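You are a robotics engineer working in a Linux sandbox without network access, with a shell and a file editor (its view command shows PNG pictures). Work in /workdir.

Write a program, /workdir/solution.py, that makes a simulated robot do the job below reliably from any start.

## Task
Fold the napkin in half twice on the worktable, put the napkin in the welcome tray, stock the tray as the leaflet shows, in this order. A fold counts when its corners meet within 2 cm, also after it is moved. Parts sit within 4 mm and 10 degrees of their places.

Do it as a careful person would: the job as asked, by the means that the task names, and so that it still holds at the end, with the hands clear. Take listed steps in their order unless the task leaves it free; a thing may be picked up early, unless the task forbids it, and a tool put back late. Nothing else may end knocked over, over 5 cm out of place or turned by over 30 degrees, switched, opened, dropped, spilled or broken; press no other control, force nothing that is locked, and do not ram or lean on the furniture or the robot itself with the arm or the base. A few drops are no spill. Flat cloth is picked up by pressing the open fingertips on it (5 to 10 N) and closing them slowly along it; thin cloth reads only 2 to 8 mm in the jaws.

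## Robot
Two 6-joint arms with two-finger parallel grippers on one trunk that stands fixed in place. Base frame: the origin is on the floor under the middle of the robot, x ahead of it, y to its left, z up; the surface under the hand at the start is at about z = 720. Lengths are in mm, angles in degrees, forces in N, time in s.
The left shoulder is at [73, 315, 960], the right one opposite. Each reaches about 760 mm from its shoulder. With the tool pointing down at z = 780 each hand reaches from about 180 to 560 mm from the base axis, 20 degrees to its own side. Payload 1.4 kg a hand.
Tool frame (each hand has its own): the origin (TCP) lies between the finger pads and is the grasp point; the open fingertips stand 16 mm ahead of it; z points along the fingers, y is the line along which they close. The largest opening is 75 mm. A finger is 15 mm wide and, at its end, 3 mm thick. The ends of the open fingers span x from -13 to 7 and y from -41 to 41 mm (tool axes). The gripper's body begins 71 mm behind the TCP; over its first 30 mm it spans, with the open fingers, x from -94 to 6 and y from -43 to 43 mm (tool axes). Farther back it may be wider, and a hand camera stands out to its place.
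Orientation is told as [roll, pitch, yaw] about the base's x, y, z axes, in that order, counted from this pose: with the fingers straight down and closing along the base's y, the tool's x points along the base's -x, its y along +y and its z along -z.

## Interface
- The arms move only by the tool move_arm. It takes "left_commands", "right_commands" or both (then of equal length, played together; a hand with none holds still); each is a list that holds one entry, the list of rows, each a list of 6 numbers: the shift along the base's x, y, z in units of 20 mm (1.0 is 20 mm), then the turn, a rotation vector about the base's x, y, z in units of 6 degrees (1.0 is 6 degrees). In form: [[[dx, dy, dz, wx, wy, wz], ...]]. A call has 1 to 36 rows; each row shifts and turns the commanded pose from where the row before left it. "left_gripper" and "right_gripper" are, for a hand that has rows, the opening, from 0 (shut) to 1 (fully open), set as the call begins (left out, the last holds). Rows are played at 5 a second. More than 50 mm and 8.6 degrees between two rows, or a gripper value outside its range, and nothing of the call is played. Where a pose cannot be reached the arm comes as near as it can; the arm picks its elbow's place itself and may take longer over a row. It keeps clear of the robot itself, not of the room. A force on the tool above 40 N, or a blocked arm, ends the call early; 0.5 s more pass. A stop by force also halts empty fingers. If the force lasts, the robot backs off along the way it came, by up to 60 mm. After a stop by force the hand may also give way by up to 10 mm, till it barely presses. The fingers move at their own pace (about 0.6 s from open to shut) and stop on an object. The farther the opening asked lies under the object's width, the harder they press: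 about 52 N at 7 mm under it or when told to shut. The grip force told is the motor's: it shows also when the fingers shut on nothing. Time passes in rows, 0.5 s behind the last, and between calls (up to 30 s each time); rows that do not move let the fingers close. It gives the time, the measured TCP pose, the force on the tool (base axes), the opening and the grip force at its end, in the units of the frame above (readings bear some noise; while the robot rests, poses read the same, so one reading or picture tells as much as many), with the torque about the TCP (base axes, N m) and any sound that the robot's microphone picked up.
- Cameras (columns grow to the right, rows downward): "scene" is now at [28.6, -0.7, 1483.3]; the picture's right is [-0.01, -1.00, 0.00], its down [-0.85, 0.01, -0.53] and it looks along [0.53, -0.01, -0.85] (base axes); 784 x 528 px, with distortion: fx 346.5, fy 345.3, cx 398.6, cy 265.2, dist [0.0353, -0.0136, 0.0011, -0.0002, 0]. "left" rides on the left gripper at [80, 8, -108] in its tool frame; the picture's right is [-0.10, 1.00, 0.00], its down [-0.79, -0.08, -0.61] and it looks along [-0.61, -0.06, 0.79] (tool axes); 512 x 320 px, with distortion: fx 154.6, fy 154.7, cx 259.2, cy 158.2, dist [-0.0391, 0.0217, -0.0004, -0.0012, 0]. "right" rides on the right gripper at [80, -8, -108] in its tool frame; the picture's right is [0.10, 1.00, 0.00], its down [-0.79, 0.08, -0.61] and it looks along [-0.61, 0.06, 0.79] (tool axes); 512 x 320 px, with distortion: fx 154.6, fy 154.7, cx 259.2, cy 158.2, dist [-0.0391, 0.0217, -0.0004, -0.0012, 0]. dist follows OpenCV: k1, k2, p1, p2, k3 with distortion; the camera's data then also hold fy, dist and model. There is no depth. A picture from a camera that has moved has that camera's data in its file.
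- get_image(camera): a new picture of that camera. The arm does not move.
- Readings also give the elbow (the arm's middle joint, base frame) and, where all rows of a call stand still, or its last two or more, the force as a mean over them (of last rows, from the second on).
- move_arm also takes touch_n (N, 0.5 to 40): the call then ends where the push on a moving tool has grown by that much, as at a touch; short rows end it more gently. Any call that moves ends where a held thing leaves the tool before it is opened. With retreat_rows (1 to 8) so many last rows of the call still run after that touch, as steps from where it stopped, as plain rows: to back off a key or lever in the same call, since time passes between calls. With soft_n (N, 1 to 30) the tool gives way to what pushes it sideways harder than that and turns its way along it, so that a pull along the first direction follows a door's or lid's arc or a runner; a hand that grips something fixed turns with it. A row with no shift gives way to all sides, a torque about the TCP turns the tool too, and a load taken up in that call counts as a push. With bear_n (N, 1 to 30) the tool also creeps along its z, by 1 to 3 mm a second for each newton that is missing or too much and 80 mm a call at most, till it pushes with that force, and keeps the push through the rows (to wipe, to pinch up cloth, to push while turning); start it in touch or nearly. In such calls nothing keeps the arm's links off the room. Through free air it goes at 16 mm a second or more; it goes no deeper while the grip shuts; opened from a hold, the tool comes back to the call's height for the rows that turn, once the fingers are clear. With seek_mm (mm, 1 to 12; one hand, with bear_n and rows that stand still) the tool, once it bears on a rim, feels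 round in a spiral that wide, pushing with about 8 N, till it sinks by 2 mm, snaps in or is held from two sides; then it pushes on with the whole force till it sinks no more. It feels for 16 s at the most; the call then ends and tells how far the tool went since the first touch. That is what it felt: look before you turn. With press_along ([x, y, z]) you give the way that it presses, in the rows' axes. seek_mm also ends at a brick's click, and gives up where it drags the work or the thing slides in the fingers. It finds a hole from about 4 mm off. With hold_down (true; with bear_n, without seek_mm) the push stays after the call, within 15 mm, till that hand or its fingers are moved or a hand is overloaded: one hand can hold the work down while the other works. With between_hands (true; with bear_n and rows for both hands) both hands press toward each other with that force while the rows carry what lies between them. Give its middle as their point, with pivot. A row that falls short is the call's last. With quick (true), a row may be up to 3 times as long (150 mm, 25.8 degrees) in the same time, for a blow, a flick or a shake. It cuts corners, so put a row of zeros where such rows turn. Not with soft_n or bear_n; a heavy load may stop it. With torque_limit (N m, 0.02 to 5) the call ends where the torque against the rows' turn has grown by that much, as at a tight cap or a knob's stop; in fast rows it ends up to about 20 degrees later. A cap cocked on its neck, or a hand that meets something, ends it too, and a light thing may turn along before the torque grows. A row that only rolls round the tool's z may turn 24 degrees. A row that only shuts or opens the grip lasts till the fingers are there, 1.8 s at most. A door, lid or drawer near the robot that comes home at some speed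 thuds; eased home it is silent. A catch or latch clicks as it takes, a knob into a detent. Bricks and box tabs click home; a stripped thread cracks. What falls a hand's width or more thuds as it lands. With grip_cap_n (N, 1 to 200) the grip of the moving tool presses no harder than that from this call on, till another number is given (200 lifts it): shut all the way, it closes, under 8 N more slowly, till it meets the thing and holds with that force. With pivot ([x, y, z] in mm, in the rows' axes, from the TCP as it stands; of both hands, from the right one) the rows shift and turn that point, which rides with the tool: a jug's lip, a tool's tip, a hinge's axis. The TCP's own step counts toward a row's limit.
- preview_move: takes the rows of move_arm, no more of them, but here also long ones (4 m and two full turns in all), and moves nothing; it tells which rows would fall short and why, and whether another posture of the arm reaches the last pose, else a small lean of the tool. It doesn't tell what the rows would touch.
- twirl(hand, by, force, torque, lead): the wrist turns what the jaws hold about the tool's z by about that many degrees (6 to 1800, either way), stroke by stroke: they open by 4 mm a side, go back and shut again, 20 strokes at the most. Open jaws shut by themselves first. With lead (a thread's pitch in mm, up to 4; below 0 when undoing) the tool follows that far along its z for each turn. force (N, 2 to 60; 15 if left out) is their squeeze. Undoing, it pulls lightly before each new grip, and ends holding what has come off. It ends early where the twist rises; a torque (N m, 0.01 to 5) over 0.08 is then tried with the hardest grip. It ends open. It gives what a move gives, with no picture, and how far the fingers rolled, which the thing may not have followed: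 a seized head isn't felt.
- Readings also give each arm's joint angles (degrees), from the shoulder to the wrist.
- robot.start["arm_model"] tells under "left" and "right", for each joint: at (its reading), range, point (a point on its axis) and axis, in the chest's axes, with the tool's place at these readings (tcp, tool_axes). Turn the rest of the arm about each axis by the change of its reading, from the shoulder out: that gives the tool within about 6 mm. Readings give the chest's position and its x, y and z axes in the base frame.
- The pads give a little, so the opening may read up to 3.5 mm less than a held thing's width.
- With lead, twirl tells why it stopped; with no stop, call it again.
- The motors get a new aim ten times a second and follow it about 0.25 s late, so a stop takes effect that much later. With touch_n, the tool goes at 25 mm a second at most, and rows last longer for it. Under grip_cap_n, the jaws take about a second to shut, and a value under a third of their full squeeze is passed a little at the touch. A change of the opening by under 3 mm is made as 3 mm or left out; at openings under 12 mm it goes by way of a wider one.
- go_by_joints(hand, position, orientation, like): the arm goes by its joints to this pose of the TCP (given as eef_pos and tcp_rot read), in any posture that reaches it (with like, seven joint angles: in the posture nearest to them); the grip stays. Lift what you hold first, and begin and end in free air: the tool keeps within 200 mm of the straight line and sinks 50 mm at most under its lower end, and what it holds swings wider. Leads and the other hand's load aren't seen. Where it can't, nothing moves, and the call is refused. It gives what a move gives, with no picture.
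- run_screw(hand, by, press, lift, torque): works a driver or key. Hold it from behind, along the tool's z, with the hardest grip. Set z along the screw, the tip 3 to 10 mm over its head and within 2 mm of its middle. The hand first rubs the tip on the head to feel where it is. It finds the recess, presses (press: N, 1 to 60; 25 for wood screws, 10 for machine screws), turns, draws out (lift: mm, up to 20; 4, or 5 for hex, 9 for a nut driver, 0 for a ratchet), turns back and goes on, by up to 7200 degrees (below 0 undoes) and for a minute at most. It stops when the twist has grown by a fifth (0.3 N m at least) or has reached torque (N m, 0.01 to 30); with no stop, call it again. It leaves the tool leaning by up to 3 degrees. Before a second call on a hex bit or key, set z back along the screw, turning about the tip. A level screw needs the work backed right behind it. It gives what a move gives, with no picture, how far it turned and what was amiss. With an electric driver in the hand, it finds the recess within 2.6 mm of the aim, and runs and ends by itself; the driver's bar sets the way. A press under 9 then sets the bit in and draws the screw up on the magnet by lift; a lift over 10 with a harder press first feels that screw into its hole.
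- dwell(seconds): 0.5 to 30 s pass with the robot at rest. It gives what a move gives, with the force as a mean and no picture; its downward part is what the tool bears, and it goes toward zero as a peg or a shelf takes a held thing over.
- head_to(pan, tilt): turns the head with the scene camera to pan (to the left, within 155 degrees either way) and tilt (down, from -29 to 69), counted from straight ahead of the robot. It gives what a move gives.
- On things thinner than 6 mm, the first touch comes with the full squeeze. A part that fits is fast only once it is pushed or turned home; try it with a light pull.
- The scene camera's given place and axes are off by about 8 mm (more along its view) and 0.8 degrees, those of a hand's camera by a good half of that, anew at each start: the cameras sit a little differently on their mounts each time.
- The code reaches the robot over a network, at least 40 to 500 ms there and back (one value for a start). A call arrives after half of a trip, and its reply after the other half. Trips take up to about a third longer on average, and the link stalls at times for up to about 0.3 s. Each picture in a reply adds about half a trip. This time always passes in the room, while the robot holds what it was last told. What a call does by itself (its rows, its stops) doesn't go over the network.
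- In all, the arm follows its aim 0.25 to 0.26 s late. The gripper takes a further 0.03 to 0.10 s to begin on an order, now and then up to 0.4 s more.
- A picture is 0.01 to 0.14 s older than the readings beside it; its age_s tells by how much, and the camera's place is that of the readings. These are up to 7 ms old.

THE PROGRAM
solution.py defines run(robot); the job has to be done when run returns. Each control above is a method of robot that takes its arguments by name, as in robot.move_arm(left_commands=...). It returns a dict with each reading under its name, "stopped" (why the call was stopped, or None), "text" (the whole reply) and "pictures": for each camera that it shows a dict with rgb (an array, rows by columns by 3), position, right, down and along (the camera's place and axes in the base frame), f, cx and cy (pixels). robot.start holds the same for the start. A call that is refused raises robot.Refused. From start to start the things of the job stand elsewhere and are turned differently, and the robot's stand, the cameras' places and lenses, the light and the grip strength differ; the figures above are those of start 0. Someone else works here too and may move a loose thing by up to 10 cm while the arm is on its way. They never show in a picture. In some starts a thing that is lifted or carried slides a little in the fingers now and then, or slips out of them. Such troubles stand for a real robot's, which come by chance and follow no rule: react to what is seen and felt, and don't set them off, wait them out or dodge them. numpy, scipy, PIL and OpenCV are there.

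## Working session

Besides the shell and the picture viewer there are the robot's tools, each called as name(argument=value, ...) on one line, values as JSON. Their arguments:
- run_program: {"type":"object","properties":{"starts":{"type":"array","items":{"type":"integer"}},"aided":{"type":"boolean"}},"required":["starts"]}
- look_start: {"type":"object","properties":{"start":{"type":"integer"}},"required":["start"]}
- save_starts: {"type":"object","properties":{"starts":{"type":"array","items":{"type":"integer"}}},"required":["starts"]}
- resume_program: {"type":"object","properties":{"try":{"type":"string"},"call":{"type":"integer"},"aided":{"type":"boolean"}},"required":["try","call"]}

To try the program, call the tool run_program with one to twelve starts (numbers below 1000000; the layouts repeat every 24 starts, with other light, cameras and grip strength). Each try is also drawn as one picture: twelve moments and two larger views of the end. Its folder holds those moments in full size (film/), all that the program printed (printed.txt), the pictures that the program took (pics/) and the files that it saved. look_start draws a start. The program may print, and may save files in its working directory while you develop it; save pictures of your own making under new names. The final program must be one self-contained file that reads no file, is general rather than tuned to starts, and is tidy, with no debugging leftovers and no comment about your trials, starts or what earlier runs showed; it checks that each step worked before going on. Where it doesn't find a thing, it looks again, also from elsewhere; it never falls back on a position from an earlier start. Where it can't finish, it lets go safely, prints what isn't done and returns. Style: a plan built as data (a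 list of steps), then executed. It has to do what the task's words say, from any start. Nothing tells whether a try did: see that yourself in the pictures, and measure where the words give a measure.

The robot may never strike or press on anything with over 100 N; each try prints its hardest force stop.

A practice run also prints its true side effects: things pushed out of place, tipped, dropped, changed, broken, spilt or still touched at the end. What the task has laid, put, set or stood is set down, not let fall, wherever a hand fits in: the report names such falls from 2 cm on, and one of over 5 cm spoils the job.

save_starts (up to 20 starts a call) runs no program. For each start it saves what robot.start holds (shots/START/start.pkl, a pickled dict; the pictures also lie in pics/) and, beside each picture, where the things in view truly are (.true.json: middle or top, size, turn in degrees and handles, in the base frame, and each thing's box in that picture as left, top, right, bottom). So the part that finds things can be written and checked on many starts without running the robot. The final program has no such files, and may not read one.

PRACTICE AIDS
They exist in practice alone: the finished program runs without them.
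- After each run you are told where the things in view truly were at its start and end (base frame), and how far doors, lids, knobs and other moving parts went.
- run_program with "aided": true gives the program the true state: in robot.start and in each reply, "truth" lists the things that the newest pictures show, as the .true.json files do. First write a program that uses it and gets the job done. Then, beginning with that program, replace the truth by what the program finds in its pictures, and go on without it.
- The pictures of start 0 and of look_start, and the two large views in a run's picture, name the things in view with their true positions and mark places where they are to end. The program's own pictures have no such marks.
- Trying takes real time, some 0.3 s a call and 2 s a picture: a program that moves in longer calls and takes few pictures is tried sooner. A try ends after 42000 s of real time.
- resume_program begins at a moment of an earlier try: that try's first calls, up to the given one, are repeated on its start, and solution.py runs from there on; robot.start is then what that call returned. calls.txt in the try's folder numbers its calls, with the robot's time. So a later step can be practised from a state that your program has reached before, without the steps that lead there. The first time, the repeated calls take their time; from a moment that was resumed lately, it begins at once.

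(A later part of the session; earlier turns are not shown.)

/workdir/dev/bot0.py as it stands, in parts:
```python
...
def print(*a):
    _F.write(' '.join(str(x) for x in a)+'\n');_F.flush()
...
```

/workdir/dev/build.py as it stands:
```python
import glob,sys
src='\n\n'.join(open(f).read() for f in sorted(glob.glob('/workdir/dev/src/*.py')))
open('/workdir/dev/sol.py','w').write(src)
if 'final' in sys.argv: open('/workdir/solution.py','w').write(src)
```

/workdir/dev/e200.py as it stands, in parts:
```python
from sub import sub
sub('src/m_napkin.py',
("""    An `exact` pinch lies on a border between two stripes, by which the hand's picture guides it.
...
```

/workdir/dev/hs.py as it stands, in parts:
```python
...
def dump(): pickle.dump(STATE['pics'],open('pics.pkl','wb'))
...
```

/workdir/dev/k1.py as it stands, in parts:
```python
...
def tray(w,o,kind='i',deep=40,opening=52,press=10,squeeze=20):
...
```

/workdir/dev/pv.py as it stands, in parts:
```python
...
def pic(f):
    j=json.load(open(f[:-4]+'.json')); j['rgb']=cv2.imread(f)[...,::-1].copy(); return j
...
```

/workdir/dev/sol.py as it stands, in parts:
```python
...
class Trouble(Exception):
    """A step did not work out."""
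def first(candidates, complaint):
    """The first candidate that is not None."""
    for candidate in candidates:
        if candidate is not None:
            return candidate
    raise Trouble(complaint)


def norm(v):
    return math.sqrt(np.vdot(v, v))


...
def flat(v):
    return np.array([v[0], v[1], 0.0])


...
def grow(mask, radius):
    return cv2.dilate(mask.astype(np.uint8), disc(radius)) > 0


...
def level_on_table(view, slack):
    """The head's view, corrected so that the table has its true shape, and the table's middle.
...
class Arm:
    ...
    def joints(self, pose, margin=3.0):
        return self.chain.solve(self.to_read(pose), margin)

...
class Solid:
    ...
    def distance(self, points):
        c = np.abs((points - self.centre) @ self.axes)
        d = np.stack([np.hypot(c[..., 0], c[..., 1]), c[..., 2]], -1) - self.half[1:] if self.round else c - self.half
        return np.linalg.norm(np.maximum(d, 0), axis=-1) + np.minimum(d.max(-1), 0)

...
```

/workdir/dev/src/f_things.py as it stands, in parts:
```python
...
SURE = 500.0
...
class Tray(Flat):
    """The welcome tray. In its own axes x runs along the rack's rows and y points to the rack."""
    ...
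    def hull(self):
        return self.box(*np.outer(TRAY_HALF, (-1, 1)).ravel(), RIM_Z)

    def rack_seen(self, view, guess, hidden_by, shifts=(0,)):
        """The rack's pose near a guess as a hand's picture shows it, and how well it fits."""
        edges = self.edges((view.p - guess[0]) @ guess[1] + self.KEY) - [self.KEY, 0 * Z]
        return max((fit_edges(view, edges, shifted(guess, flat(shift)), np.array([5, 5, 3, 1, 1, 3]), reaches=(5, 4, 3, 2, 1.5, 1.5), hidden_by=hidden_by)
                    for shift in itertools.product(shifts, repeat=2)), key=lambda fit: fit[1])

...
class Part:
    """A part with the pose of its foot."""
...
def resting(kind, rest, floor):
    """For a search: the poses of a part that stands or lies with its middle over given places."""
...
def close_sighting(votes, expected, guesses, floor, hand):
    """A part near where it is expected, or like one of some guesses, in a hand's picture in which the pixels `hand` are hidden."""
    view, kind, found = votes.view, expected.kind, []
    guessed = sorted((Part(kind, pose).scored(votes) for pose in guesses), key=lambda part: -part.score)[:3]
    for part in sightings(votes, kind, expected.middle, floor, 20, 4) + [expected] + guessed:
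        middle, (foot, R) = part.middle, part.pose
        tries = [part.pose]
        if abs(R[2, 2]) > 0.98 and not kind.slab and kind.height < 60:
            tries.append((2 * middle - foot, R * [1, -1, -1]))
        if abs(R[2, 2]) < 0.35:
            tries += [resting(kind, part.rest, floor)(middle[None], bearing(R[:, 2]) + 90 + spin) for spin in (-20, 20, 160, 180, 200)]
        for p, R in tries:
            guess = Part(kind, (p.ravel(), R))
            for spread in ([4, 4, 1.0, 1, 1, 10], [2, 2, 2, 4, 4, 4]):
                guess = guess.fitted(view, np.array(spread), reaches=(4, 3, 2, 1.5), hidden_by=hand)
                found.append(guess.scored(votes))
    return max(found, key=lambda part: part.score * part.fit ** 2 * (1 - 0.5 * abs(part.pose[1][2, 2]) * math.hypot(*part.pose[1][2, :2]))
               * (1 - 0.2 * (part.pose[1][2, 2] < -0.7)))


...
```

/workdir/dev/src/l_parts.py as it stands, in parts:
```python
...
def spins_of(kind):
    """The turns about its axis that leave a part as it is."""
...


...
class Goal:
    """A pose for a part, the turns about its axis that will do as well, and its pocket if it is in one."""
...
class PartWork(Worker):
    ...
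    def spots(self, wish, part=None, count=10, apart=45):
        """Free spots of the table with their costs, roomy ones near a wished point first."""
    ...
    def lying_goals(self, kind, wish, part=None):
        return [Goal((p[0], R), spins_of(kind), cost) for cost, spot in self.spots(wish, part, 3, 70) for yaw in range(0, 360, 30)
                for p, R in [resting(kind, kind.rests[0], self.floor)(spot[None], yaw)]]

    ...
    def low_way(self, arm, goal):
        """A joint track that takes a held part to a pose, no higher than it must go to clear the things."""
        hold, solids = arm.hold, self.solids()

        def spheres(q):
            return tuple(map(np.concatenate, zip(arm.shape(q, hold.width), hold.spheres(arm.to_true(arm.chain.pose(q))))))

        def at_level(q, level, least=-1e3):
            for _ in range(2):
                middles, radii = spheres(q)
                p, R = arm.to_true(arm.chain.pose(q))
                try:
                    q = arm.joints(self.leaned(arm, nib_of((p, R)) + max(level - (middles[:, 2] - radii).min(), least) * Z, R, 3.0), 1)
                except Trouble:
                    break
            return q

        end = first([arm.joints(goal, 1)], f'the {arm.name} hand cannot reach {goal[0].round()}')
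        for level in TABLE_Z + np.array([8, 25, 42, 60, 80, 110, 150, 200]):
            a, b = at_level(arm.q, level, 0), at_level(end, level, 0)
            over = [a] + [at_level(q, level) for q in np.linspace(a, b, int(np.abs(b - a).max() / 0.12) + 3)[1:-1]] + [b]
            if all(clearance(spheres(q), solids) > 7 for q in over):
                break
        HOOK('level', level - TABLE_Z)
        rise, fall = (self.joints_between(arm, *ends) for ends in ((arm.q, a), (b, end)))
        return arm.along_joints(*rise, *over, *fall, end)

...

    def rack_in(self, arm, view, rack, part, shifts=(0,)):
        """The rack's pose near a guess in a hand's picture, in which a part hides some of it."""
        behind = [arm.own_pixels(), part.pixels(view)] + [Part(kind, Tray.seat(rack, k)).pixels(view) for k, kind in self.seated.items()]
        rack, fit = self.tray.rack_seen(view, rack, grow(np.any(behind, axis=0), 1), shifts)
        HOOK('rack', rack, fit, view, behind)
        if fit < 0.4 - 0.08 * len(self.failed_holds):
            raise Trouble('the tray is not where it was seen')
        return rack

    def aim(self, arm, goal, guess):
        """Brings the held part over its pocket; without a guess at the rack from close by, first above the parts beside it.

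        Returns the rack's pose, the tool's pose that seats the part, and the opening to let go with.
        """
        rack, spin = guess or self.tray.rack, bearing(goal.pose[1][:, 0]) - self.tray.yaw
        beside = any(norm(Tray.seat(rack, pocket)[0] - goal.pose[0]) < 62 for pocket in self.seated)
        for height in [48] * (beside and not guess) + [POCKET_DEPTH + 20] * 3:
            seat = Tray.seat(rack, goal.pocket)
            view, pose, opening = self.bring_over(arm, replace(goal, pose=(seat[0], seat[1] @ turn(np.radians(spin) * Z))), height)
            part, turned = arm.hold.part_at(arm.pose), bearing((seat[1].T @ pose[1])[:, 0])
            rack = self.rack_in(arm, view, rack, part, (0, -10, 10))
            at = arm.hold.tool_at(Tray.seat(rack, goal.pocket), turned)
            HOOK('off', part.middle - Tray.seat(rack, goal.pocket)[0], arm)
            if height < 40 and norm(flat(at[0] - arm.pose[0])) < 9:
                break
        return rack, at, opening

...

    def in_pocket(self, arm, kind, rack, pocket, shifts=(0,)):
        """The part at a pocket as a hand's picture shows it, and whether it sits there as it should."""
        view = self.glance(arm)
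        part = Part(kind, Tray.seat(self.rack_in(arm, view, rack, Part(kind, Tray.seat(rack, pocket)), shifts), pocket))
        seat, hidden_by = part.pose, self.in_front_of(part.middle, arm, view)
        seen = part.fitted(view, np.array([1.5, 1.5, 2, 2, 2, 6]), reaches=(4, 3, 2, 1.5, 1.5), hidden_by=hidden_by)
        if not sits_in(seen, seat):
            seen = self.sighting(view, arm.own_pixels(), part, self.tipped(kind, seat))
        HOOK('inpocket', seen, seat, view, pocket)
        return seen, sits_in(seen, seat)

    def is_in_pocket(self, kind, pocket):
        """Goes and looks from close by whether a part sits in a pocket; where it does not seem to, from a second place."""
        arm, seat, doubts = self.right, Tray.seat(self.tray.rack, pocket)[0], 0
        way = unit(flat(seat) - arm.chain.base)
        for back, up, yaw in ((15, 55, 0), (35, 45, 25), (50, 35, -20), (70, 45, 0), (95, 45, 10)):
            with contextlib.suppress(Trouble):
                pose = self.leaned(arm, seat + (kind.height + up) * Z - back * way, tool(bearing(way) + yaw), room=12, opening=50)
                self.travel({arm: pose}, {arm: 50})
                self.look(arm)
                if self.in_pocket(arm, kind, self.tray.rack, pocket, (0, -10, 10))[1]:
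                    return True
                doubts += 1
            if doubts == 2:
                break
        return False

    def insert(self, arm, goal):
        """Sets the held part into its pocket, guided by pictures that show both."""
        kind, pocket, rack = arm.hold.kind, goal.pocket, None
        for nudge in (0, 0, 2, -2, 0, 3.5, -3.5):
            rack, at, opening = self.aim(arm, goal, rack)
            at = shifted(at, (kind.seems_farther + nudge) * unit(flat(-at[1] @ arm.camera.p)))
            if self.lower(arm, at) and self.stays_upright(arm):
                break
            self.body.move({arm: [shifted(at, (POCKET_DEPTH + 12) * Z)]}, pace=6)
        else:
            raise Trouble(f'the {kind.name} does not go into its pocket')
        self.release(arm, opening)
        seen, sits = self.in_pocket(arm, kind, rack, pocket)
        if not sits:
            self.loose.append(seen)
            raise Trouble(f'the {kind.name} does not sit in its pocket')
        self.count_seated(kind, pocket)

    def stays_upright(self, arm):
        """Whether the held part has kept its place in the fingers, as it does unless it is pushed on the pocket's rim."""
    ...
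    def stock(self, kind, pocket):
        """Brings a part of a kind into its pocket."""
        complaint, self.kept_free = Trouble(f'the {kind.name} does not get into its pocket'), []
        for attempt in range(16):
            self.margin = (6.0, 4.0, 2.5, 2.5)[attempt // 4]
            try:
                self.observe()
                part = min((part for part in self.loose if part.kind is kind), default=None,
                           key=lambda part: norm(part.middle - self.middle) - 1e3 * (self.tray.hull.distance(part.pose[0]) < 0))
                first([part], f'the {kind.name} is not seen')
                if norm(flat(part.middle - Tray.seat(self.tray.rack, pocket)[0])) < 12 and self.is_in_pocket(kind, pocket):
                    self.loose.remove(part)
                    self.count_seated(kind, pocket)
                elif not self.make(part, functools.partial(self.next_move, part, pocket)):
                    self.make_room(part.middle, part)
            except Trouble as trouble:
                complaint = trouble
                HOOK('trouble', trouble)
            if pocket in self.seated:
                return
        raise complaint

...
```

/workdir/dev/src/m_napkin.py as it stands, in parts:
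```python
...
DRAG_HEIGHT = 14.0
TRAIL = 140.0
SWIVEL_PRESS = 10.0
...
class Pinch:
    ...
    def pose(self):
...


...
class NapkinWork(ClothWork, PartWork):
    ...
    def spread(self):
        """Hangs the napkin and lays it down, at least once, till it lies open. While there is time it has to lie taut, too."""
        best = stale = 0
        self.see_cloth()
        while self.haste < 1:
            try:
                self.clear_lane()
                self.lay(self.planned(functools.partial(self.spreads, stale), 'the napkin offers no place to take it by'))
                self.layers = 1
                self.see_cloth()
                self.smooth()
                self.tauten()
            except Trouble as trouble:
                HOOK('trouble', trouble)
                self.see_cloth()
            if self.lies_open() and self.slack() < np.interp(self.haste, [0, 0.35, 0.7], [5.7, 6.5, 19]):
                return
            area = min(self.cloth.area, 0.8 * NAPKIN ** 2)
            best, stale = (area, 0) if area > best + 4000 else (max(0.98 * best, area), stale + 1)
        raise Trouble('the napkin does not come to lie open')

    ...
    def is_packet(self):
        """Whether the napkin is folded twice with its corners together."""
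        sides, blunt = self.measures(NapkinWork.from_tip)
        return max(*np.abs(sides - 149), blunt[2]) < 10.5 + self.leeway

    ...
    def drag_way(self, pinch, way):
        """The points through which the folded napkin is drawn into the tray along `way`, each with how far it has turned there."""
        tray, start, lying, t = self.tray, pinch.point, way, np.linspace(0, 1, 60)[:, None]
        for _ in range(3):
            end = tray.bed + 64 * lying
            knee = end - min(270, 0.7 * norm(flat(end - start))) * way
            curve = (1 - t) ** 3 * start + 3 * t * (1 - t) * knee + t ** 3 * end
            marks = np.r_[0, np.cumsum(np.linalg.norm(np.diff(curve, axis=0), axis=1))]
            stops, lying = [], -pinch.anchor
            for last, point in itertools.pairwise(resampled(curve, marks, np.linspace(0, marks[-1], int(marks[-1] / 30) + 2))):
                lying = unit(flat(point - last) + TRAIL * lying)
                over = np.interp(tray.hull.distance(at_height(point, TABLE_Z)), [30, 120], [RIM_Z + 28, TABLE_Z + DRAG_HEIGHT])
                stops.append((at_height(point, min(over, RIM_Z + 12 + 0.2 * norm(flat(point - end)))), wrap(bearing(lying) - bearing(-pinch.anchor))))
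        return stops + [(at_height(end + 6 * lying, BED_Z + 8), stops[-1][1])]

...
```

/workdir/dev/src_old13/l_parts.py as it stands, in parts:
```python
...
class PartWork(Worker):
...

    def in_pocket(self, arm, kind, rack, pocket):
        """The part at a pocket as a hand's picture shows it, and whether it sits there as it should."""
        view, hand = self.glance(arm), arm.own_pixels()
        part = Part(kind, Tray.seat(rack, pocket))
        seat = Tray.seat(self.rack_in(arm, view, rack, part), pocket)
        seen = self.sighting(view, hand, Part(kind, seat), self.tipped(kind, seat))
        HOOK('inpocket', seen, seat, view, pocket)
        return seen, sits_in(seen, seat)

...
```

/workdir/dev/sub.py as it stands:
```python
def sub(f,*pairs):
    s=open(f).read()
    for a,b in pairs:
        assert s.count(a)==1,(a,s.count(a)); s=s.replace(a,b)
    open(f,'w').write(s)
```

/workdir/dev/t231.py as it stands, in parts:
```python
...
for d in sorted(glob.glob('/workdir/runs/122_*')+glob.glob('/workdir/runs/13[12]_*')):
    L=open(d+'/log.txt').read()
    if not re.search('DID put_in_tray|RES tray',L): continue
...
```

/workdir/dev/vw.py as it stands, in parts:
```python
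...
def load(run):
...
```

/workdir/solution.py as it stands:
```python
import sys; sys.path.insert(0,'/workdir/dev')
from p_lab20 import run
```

```bash
cd /workdir/dev; cp -r src src_old26; cat > e1.py <<'EOF'
from sub import sub
sub('src/m_napkin.py',
 ("TRAIL = 140.0","TRAIL = 70.0"),
 ("[5.7, 6.5, 19]","[6.8, 8, 19]"),
 ("blunt[2]) < 10.5 + self.leeway","blunt[2]) < 8.2 + 1.4 * self.leeway"),
 ("end = tray.bed + 64 * lying","end = tray.bed + 74 * lying"))
sub('src/f_things.py',("(1 - 0.2 * (part.pose[1][2, 2] < -0.7))","(1 - 0.35 * (part.pose[1][2, 2] < -0.7))"))
sub('src/l_parts.py',
 ("""        return [Goal((p[0], R), spins_of(kind), cost) for cost, spot in self.spots(wish, part, 3, 70) for yaw in range(0, 360, 30)
                for p, R in [resting(kind, kind.rests[0], self.floor)(spot[None], yaw)]]""",
  """        spots = self.spots(wish, part, 3, 70)
        return [Goal((p[0], R), spins_of(kind), cost) for rest, (cost, spot), yaw in itertools.product(kind.rests, spots, range(0, 360, 30))
                for p, R in [resting(kind, rest, self.floor)(spot[None], yaw)]]"""),
 ("end = first([arm.joints(goal, 1)]","end = first([arm.joints(goal, 0)]"),
 ("def in_pocket(self, arm, kind, rack, pocket, shifts=(0,)):","def in_pocket(self, arm, kind, rack, pocket):"),
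 ("Part(kind, Tray.seat(rack, pocket)), shifts), pocket))","Part(kind, Tray.seat(rack, pocket))), pocket))"),
 ("if self.in_pocket(arm, kind, self.tray.rack, pocket, (0, -10, 10))[1]:","if self.in_pocket(arm, kind, self.tray.rack, pocket)[1]:"),
 ("def rack_in(self, arm, view, rack, part, shifts=(0,)):","def rack_in(self, arm, view, rack, part):"),
 ("grow(np.any(behind, axis=0), 1), shifts)","grow(np.any(behind, axis=0), 1), (0, -10, 10))"),
 ("rack = self.rack_in(arm, view, rack, part, (0, -10, 10))","rack = self.rack_in(arm, view, rack, part)"),
 ("""            self.loose.append(seen)
            raise Trouble(f'the {kind.name} does not sit in its pocket')
""","""            self.loose.append(seen)
            if not self.is_in_pocket(kind, pocket):
                raise Trouble(f'the {kind.name} does not sit in its pocket')
            self.loose.remove(seen)
"""),
 ("""                part = min((part for part in self.loose if part.kind is kind), default=None,
                           key=lambda part: norm(part.middle - self.middle) - 1e3 * (self.tray.hull.distance(part.pose[0]) < 0))
                first([part], f'the {kind.name} is not seen')
                if norm(flat(part.middle - Tray.seat(self.tray.rack, pocket)[0])) < 12 and self.is_in_pocket(kind, pocket):
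                    self.loose.remove(part)
""","""                parts = sorted((part for part in self.loose if part.kind is kind),
                               key=lambda part: norm(part.middle - self.middle) - 1e3 * (self.tray.hull.distance(part.pose[0]) < 0))
                part, seat = first(parts, f'the {kind.name} is not seen'), Tray.seat(self.tray.rack, pocket)[0]
                maybe_in = [part for part in parts if norm(flat(part.middle - seat)) < 12 or attempt and part.score < SURE / 2]
                if maybe_in and self.is_in_pocket(kind, pocket):
                    self.loose.remove(maybe_in[0])
"""))
EOF
python e1.py; python build.py; grep -n "rack_in\|in_pocket" hl.py hs.py mn.py mock.py | head; grep -n "def rack_seen" -A22 src/f_things.py; ls ../runs/132_start1219/pics | head -5; python - <<'EOF'
import pickle,sys
sys.path.insert(0,'.')
from mock import *
H=pickle.load(open('heads.pkl','rb')); print(sorted({h['n']%24 for h in H}), H[0].keys())
EOF
grep -ln "heads.pkl" *.py | head
```

```text
118:    def rack_seen(self, view, guess, hidden_by, shifts=(0,)):
119-        """The rack's pose near a guess as a hand's picture shows it, and how well it fits."""
120-        edges = self.edges((view.p - guess[0]) @ guess[1] + self.KEY) - [self.KEY, 0 * Z]
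121-        return max((fit_edges(view, edges, shifted(guess, flat(shift)), np.array([5, 5, 3, 1, 1, 3]), reaches=(5, 4, 3, 2, 1.5, 1.5), hidden_by=hidden_by)
122-                    for shift in itertools.product(shifts, repeat=2)), key=lambda fit: fit[1])
123-
124-    @classmethod
125-    def seat(cls, rack, pocket):
126-        """The pose of a part that sits in a pocket."""
127-        return rack[0] + rack[1] @ (at_height(POCKETS[pocket], BED_Z) - cls.KEY), rack[1]
128-
129-    def floor(self, points):
130-        x, y, _ = np.moveaxis((points - self.centre) @ self.axes, -1, 0)
131-        return np.where((np.abs(x) < TRAY_HALF[0]) & (np.abs(y) < TRAY_HALF[1]), np.where(y > RACK_START, RACK_Z, BED_Z + 7), TABLE_Z)
132-
133-    def solids(self):
134-        w, h = TRAY_HALF
135-        return [self.box(-w, RIM - w, -h, RACK_START, RIM_Z), self.box(w - RIM, w, -h, RACK_START, RIM_Z),
136-                self.box(-w, w, -h, RIM - h, RIM_Z), self.box(-w, w, RACK_START, h, RACK_Z)]
137-
138-
139-class Board(Flat):
140-    """The pantry board on which the parts wait."""
000_left.json
000_left.png
000_right.json
000_right.png
000_scene.json
[0, 1, 2, 3, 4, 5, 6, 7, 8, 9, 10, 11, 12, 13, 14, 15, 16, 17, 18, 20, 21, 22, 23] dict_keys(['n', 'view', 'mid'])
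mp.py
t93.py
t94.py
t95.py
```

```bash
cd /workdir/dev; cat t93.py | head -30; ls ../runs/132_start1219/pics | grep scene | head; grep -n "rack_seen" src/*.py
```

```text
from pv import *
import time
np.set_printoptions(precision=2,suppress=True)
H=pickle.load(open('heads.pkl','rb')); E={}; L={}
for h in H:
    r=h['n']; v=h['view']; M=TableMap(h['mid']); M.add(v,np.zeros_like(M.known)); V=Votes(v,M)
    lf,f=Leaflet.find(V,M,range(-122,-57,8)); L.setdefault(r%24,[]).append((lf.centre[:2].round().tolist(),round(lf.yaw),float(round(f,2))))
    m=np.zeros(v.rgb.shape[:2],np.uint8); cv2.fillConvexPoly(m,cv2.convexHull(v.project(lf.solids()[0].corners()).astype(np.int32)),1); V=Votes(v,M,0,m>0)
    for cls,name,Y_ in ((Tray,'welcome tray',[range(0,180,10),range(180,360,10)]),(Board,'pantry board',[range(-180,0,10)])):
        th,f=max((cls.find(V,M,y) for y in Y_),key=lambda x:x[1]); t=tl(r,name); e=np.r_[(th.centre-t['centre'])[:2],wrap(th.yaw-t['yaw'],360 if cls is Tray else 180),f]
        E.setdefault(name,[]).append(e)
        if norm(e[:3])>6: print(r,name,e)
for n in E: print(n,np.median(E[n],0),np.percentile(E[n],[5,95],0).round(1).tolist())
print([(n,L[n][0],min(x[2] for x in L[n])) for n in sorted(L)])
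000_scene.json
000_scene.png
004_scene.json
004_scene.png
005_scene.json
005_scene.png
020_scene.json
020_scene.png
041_scene.json
041_scene.png
src/f_things.py:118:    def rack_seen(self, view, guess, hidden_by, shifts=(0,)):
src/l_parts.py:371:        rack, fit = self.tray.rack_seen(view, rack, grow(np.any(behind, axis=0), 1), (0, -10, 10))
```

```bash
cd /workdir/dev; grep -ln "heads.pkl','wb'" *.py; grep -n "^def \|^class " mock.py pv.py vw.py | head -40; grep -n "class View" -A40 src/a_geometry.py | head -70; grep -n "def picture" -A12 src/c_arms.py
```

```text
t94.py
mock.py:8:class Mock:
mock.py:48:def true_things(n):
mock.py:50:def worker(cls,n,all_=None):
pv.py:5:def tposes(t):
pv.py:10:def table_of(P):
pv.py:14:def over(v,kind,pose,size=200,span=None,label='',more=()):
pv.py:24:def layout(n):
pv.py:36:def tl(n,name):
pv.py:38:def pic(f):
pv.py:40:def fixv(v):
pv.py:42:def load40(r):
vw.py:3:def load(run):
vw.py:16:class Lazy(View):
vw.py:19:def tr(p,name):
vw.py:21:def top(p,c,half=200,res=1.0,z=722,label='',mark=True):
vw.py:31:def sheet(ims,cols,out='/workdir/dev/a.png'):
167:class View:
168-    """A picture with its camera."""
169-
170-    def __init__(self, picture):
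171-        self.rgb = picture['rgb']
172-        self.p = np.array(picture['position'], float)
173-        axes = np.array([picture['right'], picture['down'], picture['along']], float)
174-        self.R = Rotation.from_matrix(axes.T).as_matrix()
175-        self.K = np.array([[picture['f'], 0, picture['cx']], [0, picture['fy'], picture['cy']], [0, 0, 1.0]])
176-        self.dist = np.array(picture['dist'], float)
177-
178-    def placed(self, p, R):
179-        view = copy.copy(self)
180-        view.p, view.R = p, R
181-        return view
182-
183-    def moved(self, shift, spin=np.zeros(3)):
184-        return self.placed(self.p + shift, turn(spin) @ self.R)
185-
186-    def project(self, points):
187-        c = (np.asarray(points, float) - self.p) @ self.R
188-        z = np.maximum(c[..., 2], 1e-3)
189-        x, y = np.clip(c[..., 0] / z, -3, 3), np.clip(c[..., 1] / z, -3, 3)
190-        k1, k2, p1, p2 = self.dist[:4]
191-        r2 = np.minimum(x * x + y * y, 4.0)
192-        g = 1 + k1 * r2 + k2 * r2 * r2
193-        u = x * g + 2 * p1 * x * y + p2 * (r2 + 2 * x * x)
194-        v = y * g + p1 * (r2 + 2 * y * y) + 2 * p2 * x * y
195-        return np.stack([u * self.K[0, 0] + self.K[0, 2], v * self.K[1, 1] + self.K[1, 2]], -1)
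196-
197-    def rays(self, uv):
198-        uv = np.asarray(uv, float)
199-        n = cv2.undistortPointsIter(uv.reshape(-1, 1, 2), self.K, self.dist, None, None, (3, 20, 1e-6)).reshape(-1, 2)
200-        return (np.c_[n, np.ones(len(n))] @ self.R.T).reshape(uv.shape[:-1] + (3,))
201-
202-    def on_plane(self, uv, z):
203-        d = self.rays(uv)
204-        return self.p + d * ((z - self.p[2]) / d[..., 2:])
205-
206-    def shows(self, uv, pad=2):
207-        h, w = self.rgb.shape[:2]
258:    def picture(self, camera):
259-        return View(self.call('get_image', camera=camera)['pictures'][camera])
260-
261-    def play(self, tracks, pace=35.0, rest=1, grips=None, push=None, bear=None, pressing=False, loaded=False, **options):
262-        """Plays joint tracks together, at about `pace` mm a row. Returns why they ended early, if they did.
263-
264-        The forces in `push` are built up in the rows of `rest`. With `pressing` a push that the hands already exert is kept.
265-        `loaded` hands may be held back by what they touch.
266-        """
267-        efforts = {arm: arm.effort(track, pace) for arm, track in tracks.items()}
268-        n = int(np.ceil(1.2 * max(e[-1] for e in efforts.values())))
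269-        t = np.linspace(0, 1, n + 1)
270-        t = np.r_[t - 0.1 * np.sin(2 * np.pi * t) * min(1, 6 / n), np.ones(rest)]
```

```bash
cd /workdir/dev; sed -n 24,48p pv.py; cat > e2.py <<'EOF'
from sub import sub
sub('src/f_things.py',("def rack_seen(self, view, guess, hidden_by, shifts=(0,)):","def rack_seen(self, view, guess, hidden_by):"),("itertools.product(shifts, repeat=2)), key=lambda fit: fit[1])","itertools.product((0, -10, 10), repeat=2)), key=lambda fit: fit[1])"))
sub('src/l_parts.py',("grow(np.any(behind, axis=0), 1), (0, -10, 10))","grow(np.any(behind, axis=0), 1))"))
EOF
python e2.py; python build.py; cat > t232.py <<'EOF'
from mock import *
from pv import pic
H=pickle.load(open('heads.pkl','rb'))
v=pic('../runs/132_start1219/pics/004_scene')
print(type(v))
h,mid=level_on_table(v,80)
H=[x for x in H if x['n']%24!=19]+[dict(n=19,view=h,mid=mid)]
pickle.dump(H,open('heads.pkl','wb'))
EOF
python t232.py 2>&1 | tail -3
```

```text
def layout(n):
    """union of the true things of a layout over all saved pictures"""
    n%=24
    if n not in _ALL:
        out=[]
        for f in sorted(glob.glob('/workdir/shots/*/pics/000_*.true.json')):
            if int(f.split('/')[3])%24!=n: continue
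            T=json.load(open(f)); T=T if isinstance(T,list) else T['things']
            for t in T:
                if not any(o['name']==t['name'] and o.get('centre')==t.get('centre') for o in out): out.append(t)
        _ALL[n]=out
    return _ALL[n]
def tl(n,name):
    T=[t for t in layout(n) if t['name']==name and 'centre' in t]; return T[0] if T else None
def pic(f):
    j=json.load(open(f[:-4]+'.json')); j['rgb']=cv2.imread(f)[...,::-1].copy(); return j
def fixv(v):
    c=np.array([430,-20,720.]); return v.placed(c+(v.p-c)*1.0115,v.R)
def load40(r):
    P=load(f'040_start{r}')
    for p in P:
        if 'pose' in p: p['pose']=(p['pose'][0]+fixv(p['view']).p-p['view'].p,p['pose'][1])
        p['view']=fixv(p['view'])
    return P
    j=json.load(open(f[:-4]+'.json')); j['rgb']=cv2.imread(f)[...,::-1].copy(); return j
                ~~~~^^^^^^^^^^^^^^^^
FileNotFoundError: [Errno 2] No such file or directory: '../runs/132_start1219/pics/004_s.json'
```

```bash
cd /workdir/dev; sed -i "s#v=pic('../runs/132_start1219/pics/004_scene')#v=View(pic('../runs/132_start1219/pics/004_scene.png'))#" t232.py; python t232.py 2>&1 | tail -3; time timeout 500 python mp.py 19 0 2>&1 | sed 's/ gap .*//' | tail -5
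```

```text
<class 'sol.View'>
19: cpu 8+12 fits 1.00 0.84 0.69 flask:l30>S c1 | honey:l5>S c0 | apric:r40>P c3 | cranb:l20>S c1 | heart~:l-19>L c1 | bell~:r45>S c4 | cup:l-0>S c0 | cup:l5>S c0 | look11111111 lev 80
0: cpu 8+20 fits 1.00 0.84 0.69 flask:l0>S c0 | cranb~:l30>L c2 4s | apric~:l-10>L c2 5s | honey:l20>S c1 | heart~:l1>L c1 3s | bell:l-5>S c0 | cup:l-0>S c0 | cup:l5>S c0 | look11111111 lev 80
real	0m28.373s
user	0m47.092s
sys	0m0.541s
```

```bash
cd /workdir/dev; cat hl.py | cut -c1-260; cat build.py
```

```text
"""logging for the real flow: truth is used for the logs alone"""
from hs import *
import hs
KN={'schnapps flask':FLASK,'cranberry jam jar':CRANBERRY,'apricot jam jar':APRICOT,'little honey jar':HONEY,'pewter cup':CUP,'souvenir cow bell':BELL,'wooden heart':HEART}
OFF=np.zeros(3)
def tpart(kind,near):
    T=[t for t in STATE['truth'] or [] if KN.get(t['name']) is kind and 'centre' in t]
    return min(T,key=lambda t:norm(t['centre']+OFF-near)) if T else None
def perr(p):
    t=tpart(p.kind,p.middle)
    if not t: return '?'
    return f"{p.middle-t['centre']-OFF} tilt {np.degrees(np.arccos(clamp(p.pose[1][2,2]))):.0f}/{t['tilt']}"
def toff(kind,pocket,near):
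    t=tpart(kind,near); y=truth('welcome tray')
    if not(t and y): return '?'
    T=Tray(np.array(y['centre'],float),y['yaw']); s=Tray.seat(T.rack,pocket)[0]
    return f"{np.array(t['centre'])-s-kind.height/2*Z} tilt {t['tilt']}"+(f" yaw {wrap(t['yaw']-y['yaw'],180):.0f}" if kind.slab else '')
def part_hooks(w,other=None):
    def hook(tag,*a):
        if tag=='sight':
            p,s,v=a; log('SIGHT',p.kind.name,'err',perr(s),'moved',s.middle-p.middle,f'score {s.score:.0f} fit {s.fit:.2f}'); STATE['pics'][-1].update(parts=[s],what='sight')
        elif tag=='atpick':
            arm,pick,mv=a; STATE['mv']=mv; log('PICK',arm.name,mv.hold.kind.name,'ypl',ypl(pick.pose[1]),'w',mv.hold.width,'pad',mv.hold.pad[2],'open',pick.opening,f'cost {mv.cost:.1f}','err',arm.pose[0]-pick.pose[0],'goal',mv.goal.pocket,mv.goal.pose[0])
        elif tag=='inhand':
            h,foot,fit,v,pose,hand=a; p=replace(h,foot=foot).part_at(pose)
            log('  inhand',f'fit {fit:.2f}','shift',foot[0]-h.foot[0],'turn',np.degrees(turn_of(foot[1]@h.foot[1].T)),'err',perr(p))
            if STATE['pics'][-1]['view'] is not v: keep(v,'glance',pose=pose)
            STATE['pics'][-1].update(parts=[p],what='inhand',hold=h,hand=hand,tool=pose)
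        elif tag=='level': log('  level',a[0])
        elif tag=='rack':
            r,fit,v,b=a; log('  rack',f'fit {fit:.2f}',r[0]-w.tray.rack[0],np.degrees(turn_of(r[1]@w.tray.axes.T))); STATE['pics'][-1]['view'] is v and STATE['pics'][-1].update(rack=r,seated=dict(w.seated))
        elif tag=='off': mv=STATE['mv']; log('  OFF',a[0],'true',toff(mv.hold.kind,mv.goal.pocket,a[1].pose[0]))
        elif tag in('down','over','rim') and len(a)>1:
            f=unit(flat(-a[1][1]@a[0].camera.p)); d=a[0].pose[0]-a[1][0]; log('  '+tag.upper(),np.array([d@f,d@np.cross(Z,f),d[2]]),'F',a[0].force)
        elif tag=='set': log('  SET',a[0].hold.part_at(a[0].pose).pose[0]-a[1][0],'F',a[0].force)
        elif tag=='kept': log('  KEPT',round(angle_between(a[0].foot[1],a[1].foot[1])),a[1].foot[0]-a[0].foot[0])
        elif tag=='inpocket':
            s,seat,v,pocket=a; keep(v,'glance',what='seated',parts=[s],seat=seat,pocket=pocket,hand=w.right.own_pixels(),seated=dict(w.seated)); R=seat[1].T@s.pose[1]
            log('INPOCKET',s.kind.name,sits_in(s,seat),s.pose[0]-seat[0],f'tilt {np.degrees(np.arccos(clamp(R[2,2]))):.0f} yaw {wrap(bearing(R[:,0]),180):.0f} fit {s.fit:.2f} score {s.score:.0f} true',toff(s.kind,pocket,s.middle))
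        elif tag=='seated': log('SEATED',a[0].name); dump()
        elif tag=='final': p,k=a; log('FINAL',p.kind.name,f'{p.fit:.2f} {p.score:.0f}',toff(p.kind,k,p.middle))
        elif tag=='trouble': log('TROUBLE',a[0],[l.split('in ')[-1] for l in traceback.format_exc().split('\n') if 'File' in l][-4:]); dump()
        elif other: other(tag,*a)
    sol.HOOK=hook
_obs=Worker.observe
def obs(s):
    t0=time.process_time(); _obs(s); T=[t for t in STATE['truth'] or [] if t['name']=='worktable']
    if T: OFF[:2]=(s.table.low+s.table.high)/2-T[0]['top'][:2]
    y=truth('welcome tray'); STATE['pics'][-1].update(parts=list(map(replace,s.loose)),cloth=s.cloth,tray=s.tray)
    bad=[f'{p.kind.name[:5]} {p.score:.0f} {perr(p)}' for p in s.loose if p.score<SURE or not tpart(p.kind,p.middle) or norm(p.middle-tpart(p.kind,p.middle)['centre']-OFF)>8] if y else [f'{p.kind.name[:5]} {p.score:.0f} {p.middle}' for p in s.loose if p.score<
    log(f'OBSERVE cpu {time.process_time()-t0:.1f}',*([ 'tray',(s.tray.centre-y['centre']-OFF)[:2],round(wrap(s.tray.yaw-y['yaw']),1),y['centre'][:2],y['yaw']] if y else []),*bad)
Worker.observe=obs
hs.nap=lambda *a:None
def store(w,name):
    r=w.body.robot; w.body.robot=w.body.last=None; pickle.dump((w.__dict__,OFF),open(name+'.pkl','wb')); w.body.robot=r; log('SAVED',name,'after call',STATE['n'])
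def restored(cls,robot,path):
    w=cls.__new__(cls); w.__dict__,OFF[:]=pickle.load(open(path,'rb')); w.body.robot=robot; return w
Kind.__reduce__=lambda k:(kind_named,(k.name,))
def kind_named(n): return [k for k in KN.values() if k.name==n][0]

def nap_state():
    t=truth('napkin')
    if not t or 'own_corners' not in t: return '?'
    oc=OC(); xy=max(norm((a-b)[:2]) for a in oc for b in oc)
    return f"gaps {gaps()} xy {xy:.0f} z {(oc[:,2]-720).round().astype(int).tolist()}"
def nap_hooks(w):
    def hook(tag,*a):
        if tag=='plan':
            STATE['P']=a[0]; [p for p in STATE['pics'] if p['tag']=='scene'][-1].update(pinches=list(a[0].values())); log('PLAN',w.layers,[(x.name[0],p.point.round(),round(p.yaw),p.lean) for x,p in a[0].items()])
        elif tag=='note': log('NOTE',a[0])
        elif tag=='stripes': STATE['stripes']=a
        elif tag=='miss':
            when,arm,pinch,miss=a; amp,patch,v=STATE['stripes']; keep(v,'stripes',what=when,patch=patch,miss=miss,pose=arm.pose,pinch=pinch,opening=arm.opening); d=nib_of(arm.pose)-pinch.point
            log(f'  MISS {when} {arm.name} op {pinch.opening} {miss:.1f} amp {amp:.2f} believed {d@heading(pinch.yaw+90):.1f} along {d@heading(pinch.yaw):.1f} z {d[2]:.1f} roll {np.degrees(arm.pose[1][2,1]):.1f}')
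        elif tag in('shut','lifted') and any(p.exact for p in STATE.get('P',{}).values()): log('  ',tag,*[f'{x.name[0]} open {x.opening}' for x in STATE['P']])
        elif tag=='did':
            STATE['pics'][-1].update(what=a[0].work.__name__,ok=a[1]); log('DID',a[0].work.__name__,a[1],nap_state()); dump()
    return hook
_see=ClothWork.see_cloth
def see_cloth(s):
    c=_see(s); STATE['pics'][-1].update(grips=list(s.grips),layers=s.layers,seen=True)
    try: m=s.measures(*[NapkinWork.from_tip]*(s.layers==4)); log('CLOTH',f'area {c.area/NAPKIN**2:.2f} sides',m[0].round(),'blunt',m[1].round(),nap_state())
    except Exception as e: log('CLOTH',e)
    return c
ClothWork.see_cloth=see_cloth
import glob,sys
src='\n\n'.join(open(f).read() for f in sorted(glob.glob('/workdir/dev/src/*.py')))
open('/workdir/dev/sol.py','w').write(src)
if 'final' in sys.argv: open('/workdir/solution.py','w').write(src)
```

```bash
cd /workdir/runs; grep -H -B0 "RES packet\|RES tray" 13[0-2]_start*/log.txt | sed 's#/log.txt##' | awk '/RES packet/{p=$0} /RES tray/{print p; print $0}' | cut -c1-170 | head -40; cd ../dev; cat hs.py | cut -c1-240 | head -90
```

```text
131_start1183:[207 468s 999r] RES packet True 18 [141. 152. 149. 152.] [5. 3. 5. 7.]
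131_start1183:[229 526s 1176r] RES tray False 11 [136. 167. 155. 149.] [ 5.  4. 12.  7.]
131_start1183:[471 1095s 2728r] RES packet True 16 [142. 153. 151. 149.] [ 6.  7. 10.  9.]
131_start1183:[495 1154s 2868r] RES tray False 25 [136. 160. 172. 149.] [ 4.  3. 12. 14.]
132_start1207:[236 603s 1632r] RES packet True 27 [141. 159. 152. 148.] [ 6.  1. 10.  9.]
132_start1207:[255 652s 1819r] RES tray False 25 [146. 160. 151. 149.] [13.  2. 10.  7.]
"""dev harness: logging wrappers round the built module"""
import sys,pickle,time,os,traceback
sys.path.insert(0,'/workdir/dev')
import sol
from sol import *
np.set_printoptions(precision=1,suppress=True,linewidth=200)
_F=None; STATE=dict(n=0,t=0,truth=None,t0=time.time(),pics=[])
def log(*a):
    global _F
    if _F is None: _F=open('log.txt','w')
    _F.write(f"[{STATE['n']} {STATE['t']:.0f}s {time.time()-STATE['t0']:.0f}r] "+' '.join(str(x) for x in a)+'\n');_F.flush()
_call=Body.call
def call(self,control,**k):
    r=_call(self,control,**k); STATE['n']+=1; self.last=r if 'left_eef_pos' in r else getattr(self,'last',None); STATE['t']=r.get('time_s',STATE['t'])
    if r.get('truth') is not None: STATE['truth']=r['truth']
    if control!='preview_move':
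      for l in r['text'].split('\n'):
        if any(w in l for w in('reach','sound','touch','left the','slip','heard')): log('   !',l[:160])
    if r['stopped']: log('   stopped',r['stopped'])
    return r
Body.call=call
def truth(name):
    T=[t for t in STATE['truth'] or [] if t['name']==name and 'centre' in t]
    return T[0] if T else None
def ypl(R):
    a=Rotation.from_matrix(R@DOWN.T).as_euler('xyz',degrees=True); return np.array([a[2],-a[1],a[0]])
def keep(view,tag,**k):
    P=STATE['pics']; P.append(dict(n=STATE['n'],view=view,tag=tag,truth=STATE['truth'],**k))
    if len(P)>6:
        p=P[-6]; p['view']=v=copy.copy(p['view']); v.rgb=None
        if 'raw' in p: p['raw']=v=copy.copy(p['raw']); v.rgb=None
        if p.get('cloth') is not None: p['cloth']=replace(p['cloth'],points=p['cloth'].points.astype('f4'),redness=p['cloth'].redness.astype('f2'))
        if p.get('hand') is not None: p['hand']=np.packbits(p['hand'])
        if 'patch' in p: p['patch']=p['patch'].astype('u1')
_pic=Body.picture
def picture(s,c):
    v=_pic(s,c); v.file=f"{STATE['n']:03d}_{c}.png"; return v
Body.picture=picture
_look=Body.look
def look(self,arm,*a,**k):
    v=_look(self,arm,*a,**k); fit,w,g,sp=self.last_fit
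    log(f'  look {arm.name} fit {fit:.2f} innov',w.p-g.p,np.degrees(turn_of(w.R@g.R.T)),'resid',w.p-v.p,'at',arm.pose[0],ypl(arm.pose[1]),'mount',arm.mount,f'{arm.tip_match:.2f}')
    keep(v,arm.name,pose=arm.pose,read=arm.read,opening=arm.opening,fit=fit,raw=w)
    return v
Body.look=look
def dump(): pickle.dump(STATE['pics'],open('pics.pkl','wb'))
def guarded(f):
    def run(robot):
        if 'arm_model' not in robot.start:
            pass
        try: f(robot)
        except Exception: log(traceback.format_exc()); print('EXC',traceback.format_exc()[-300:])
        finally: dump()
    return run

def setup(robot):
    """aided dev start: park, level, map in the true frame"""
    b=Body(robot)
    b.play({a:a.along_joints(a.joints(park(a))) for a in b.arms}); b.call('head_to',pan=0,tilt=58)
    head,mid=level_on_table(b.picture('scene'))
    off=flat(mid-[t for t in STATE['truth'] if t['name']=='worktable'][0]['top'][:2]); log('map off',off)
    head=head.moved(-off); M=TableMap(mid-off[:2])
    t=truth('welcome tray'); d=(M.points-t['centre'])@turn(np.radians(t['yaw'])*Z)
    cov=(abs(d[...,0])<140)&(abs(d[...,1])<200); M.add(head,cov)
    return b,head,M,cov
def park(a): return np.array([150,a.side*555,1000.]),tool(a.side*70,10)
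def startno(): return int(os.getcwd().split('start')[-1])

def tsolids():
    if STATE.get('sid') is not STATE['all']: STATE['sid']=STATE['all']; STATE['sol']=_tsolids()
    return STATE['sol']
def _tsolids():
    out=[]
    for t in STATE['all']:
        if 'centre' in t and 'size' in t and t['name']!='napkin':
            R=turn(np.radians(t['yaw'])*Z); h=np.array(t['size'])/2; c=np.array(t['centre'])
            if t.get('tilt',0)>45: h=np.array([h[2],h[2],h[0]]) if 'flask' not in t['name'] else np.array([45,45,20])
            if t['name']=='welcome tray': out+=Tray(c,t['yaw']).solids(); continue
            if 'leaflet' in t['name']: out.append(Solid(c+[50,0,0],R,h-[0,50,0])); continue
            out.append(Solid(c,R,h))
    return out
def aided(cls,robot):
    class W(cls):
        def things(s): return tsolids()
    globals()['W']=W; W.__qualname__='W'; W.__module__='hs'
    w=W(robot); w.park(); w.body.call('head_to',pan=0,tilt=58)
    head,mid=level_on_table(w.body.picture('scene')); STATE['all']=STATE['truth']
    off=flat(mid-[t for t in STATE['truth'] if t['name']=='worktable'][0]['top'][:2]); log('map off',off)
    w.head=head.moved(-off); w.table=M=TableMap(mid-off[:2])
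    t=truth('welcome tray'); d=(M.points-t['centre'])@turn(np.radians(t['yaw'])*Z)
```

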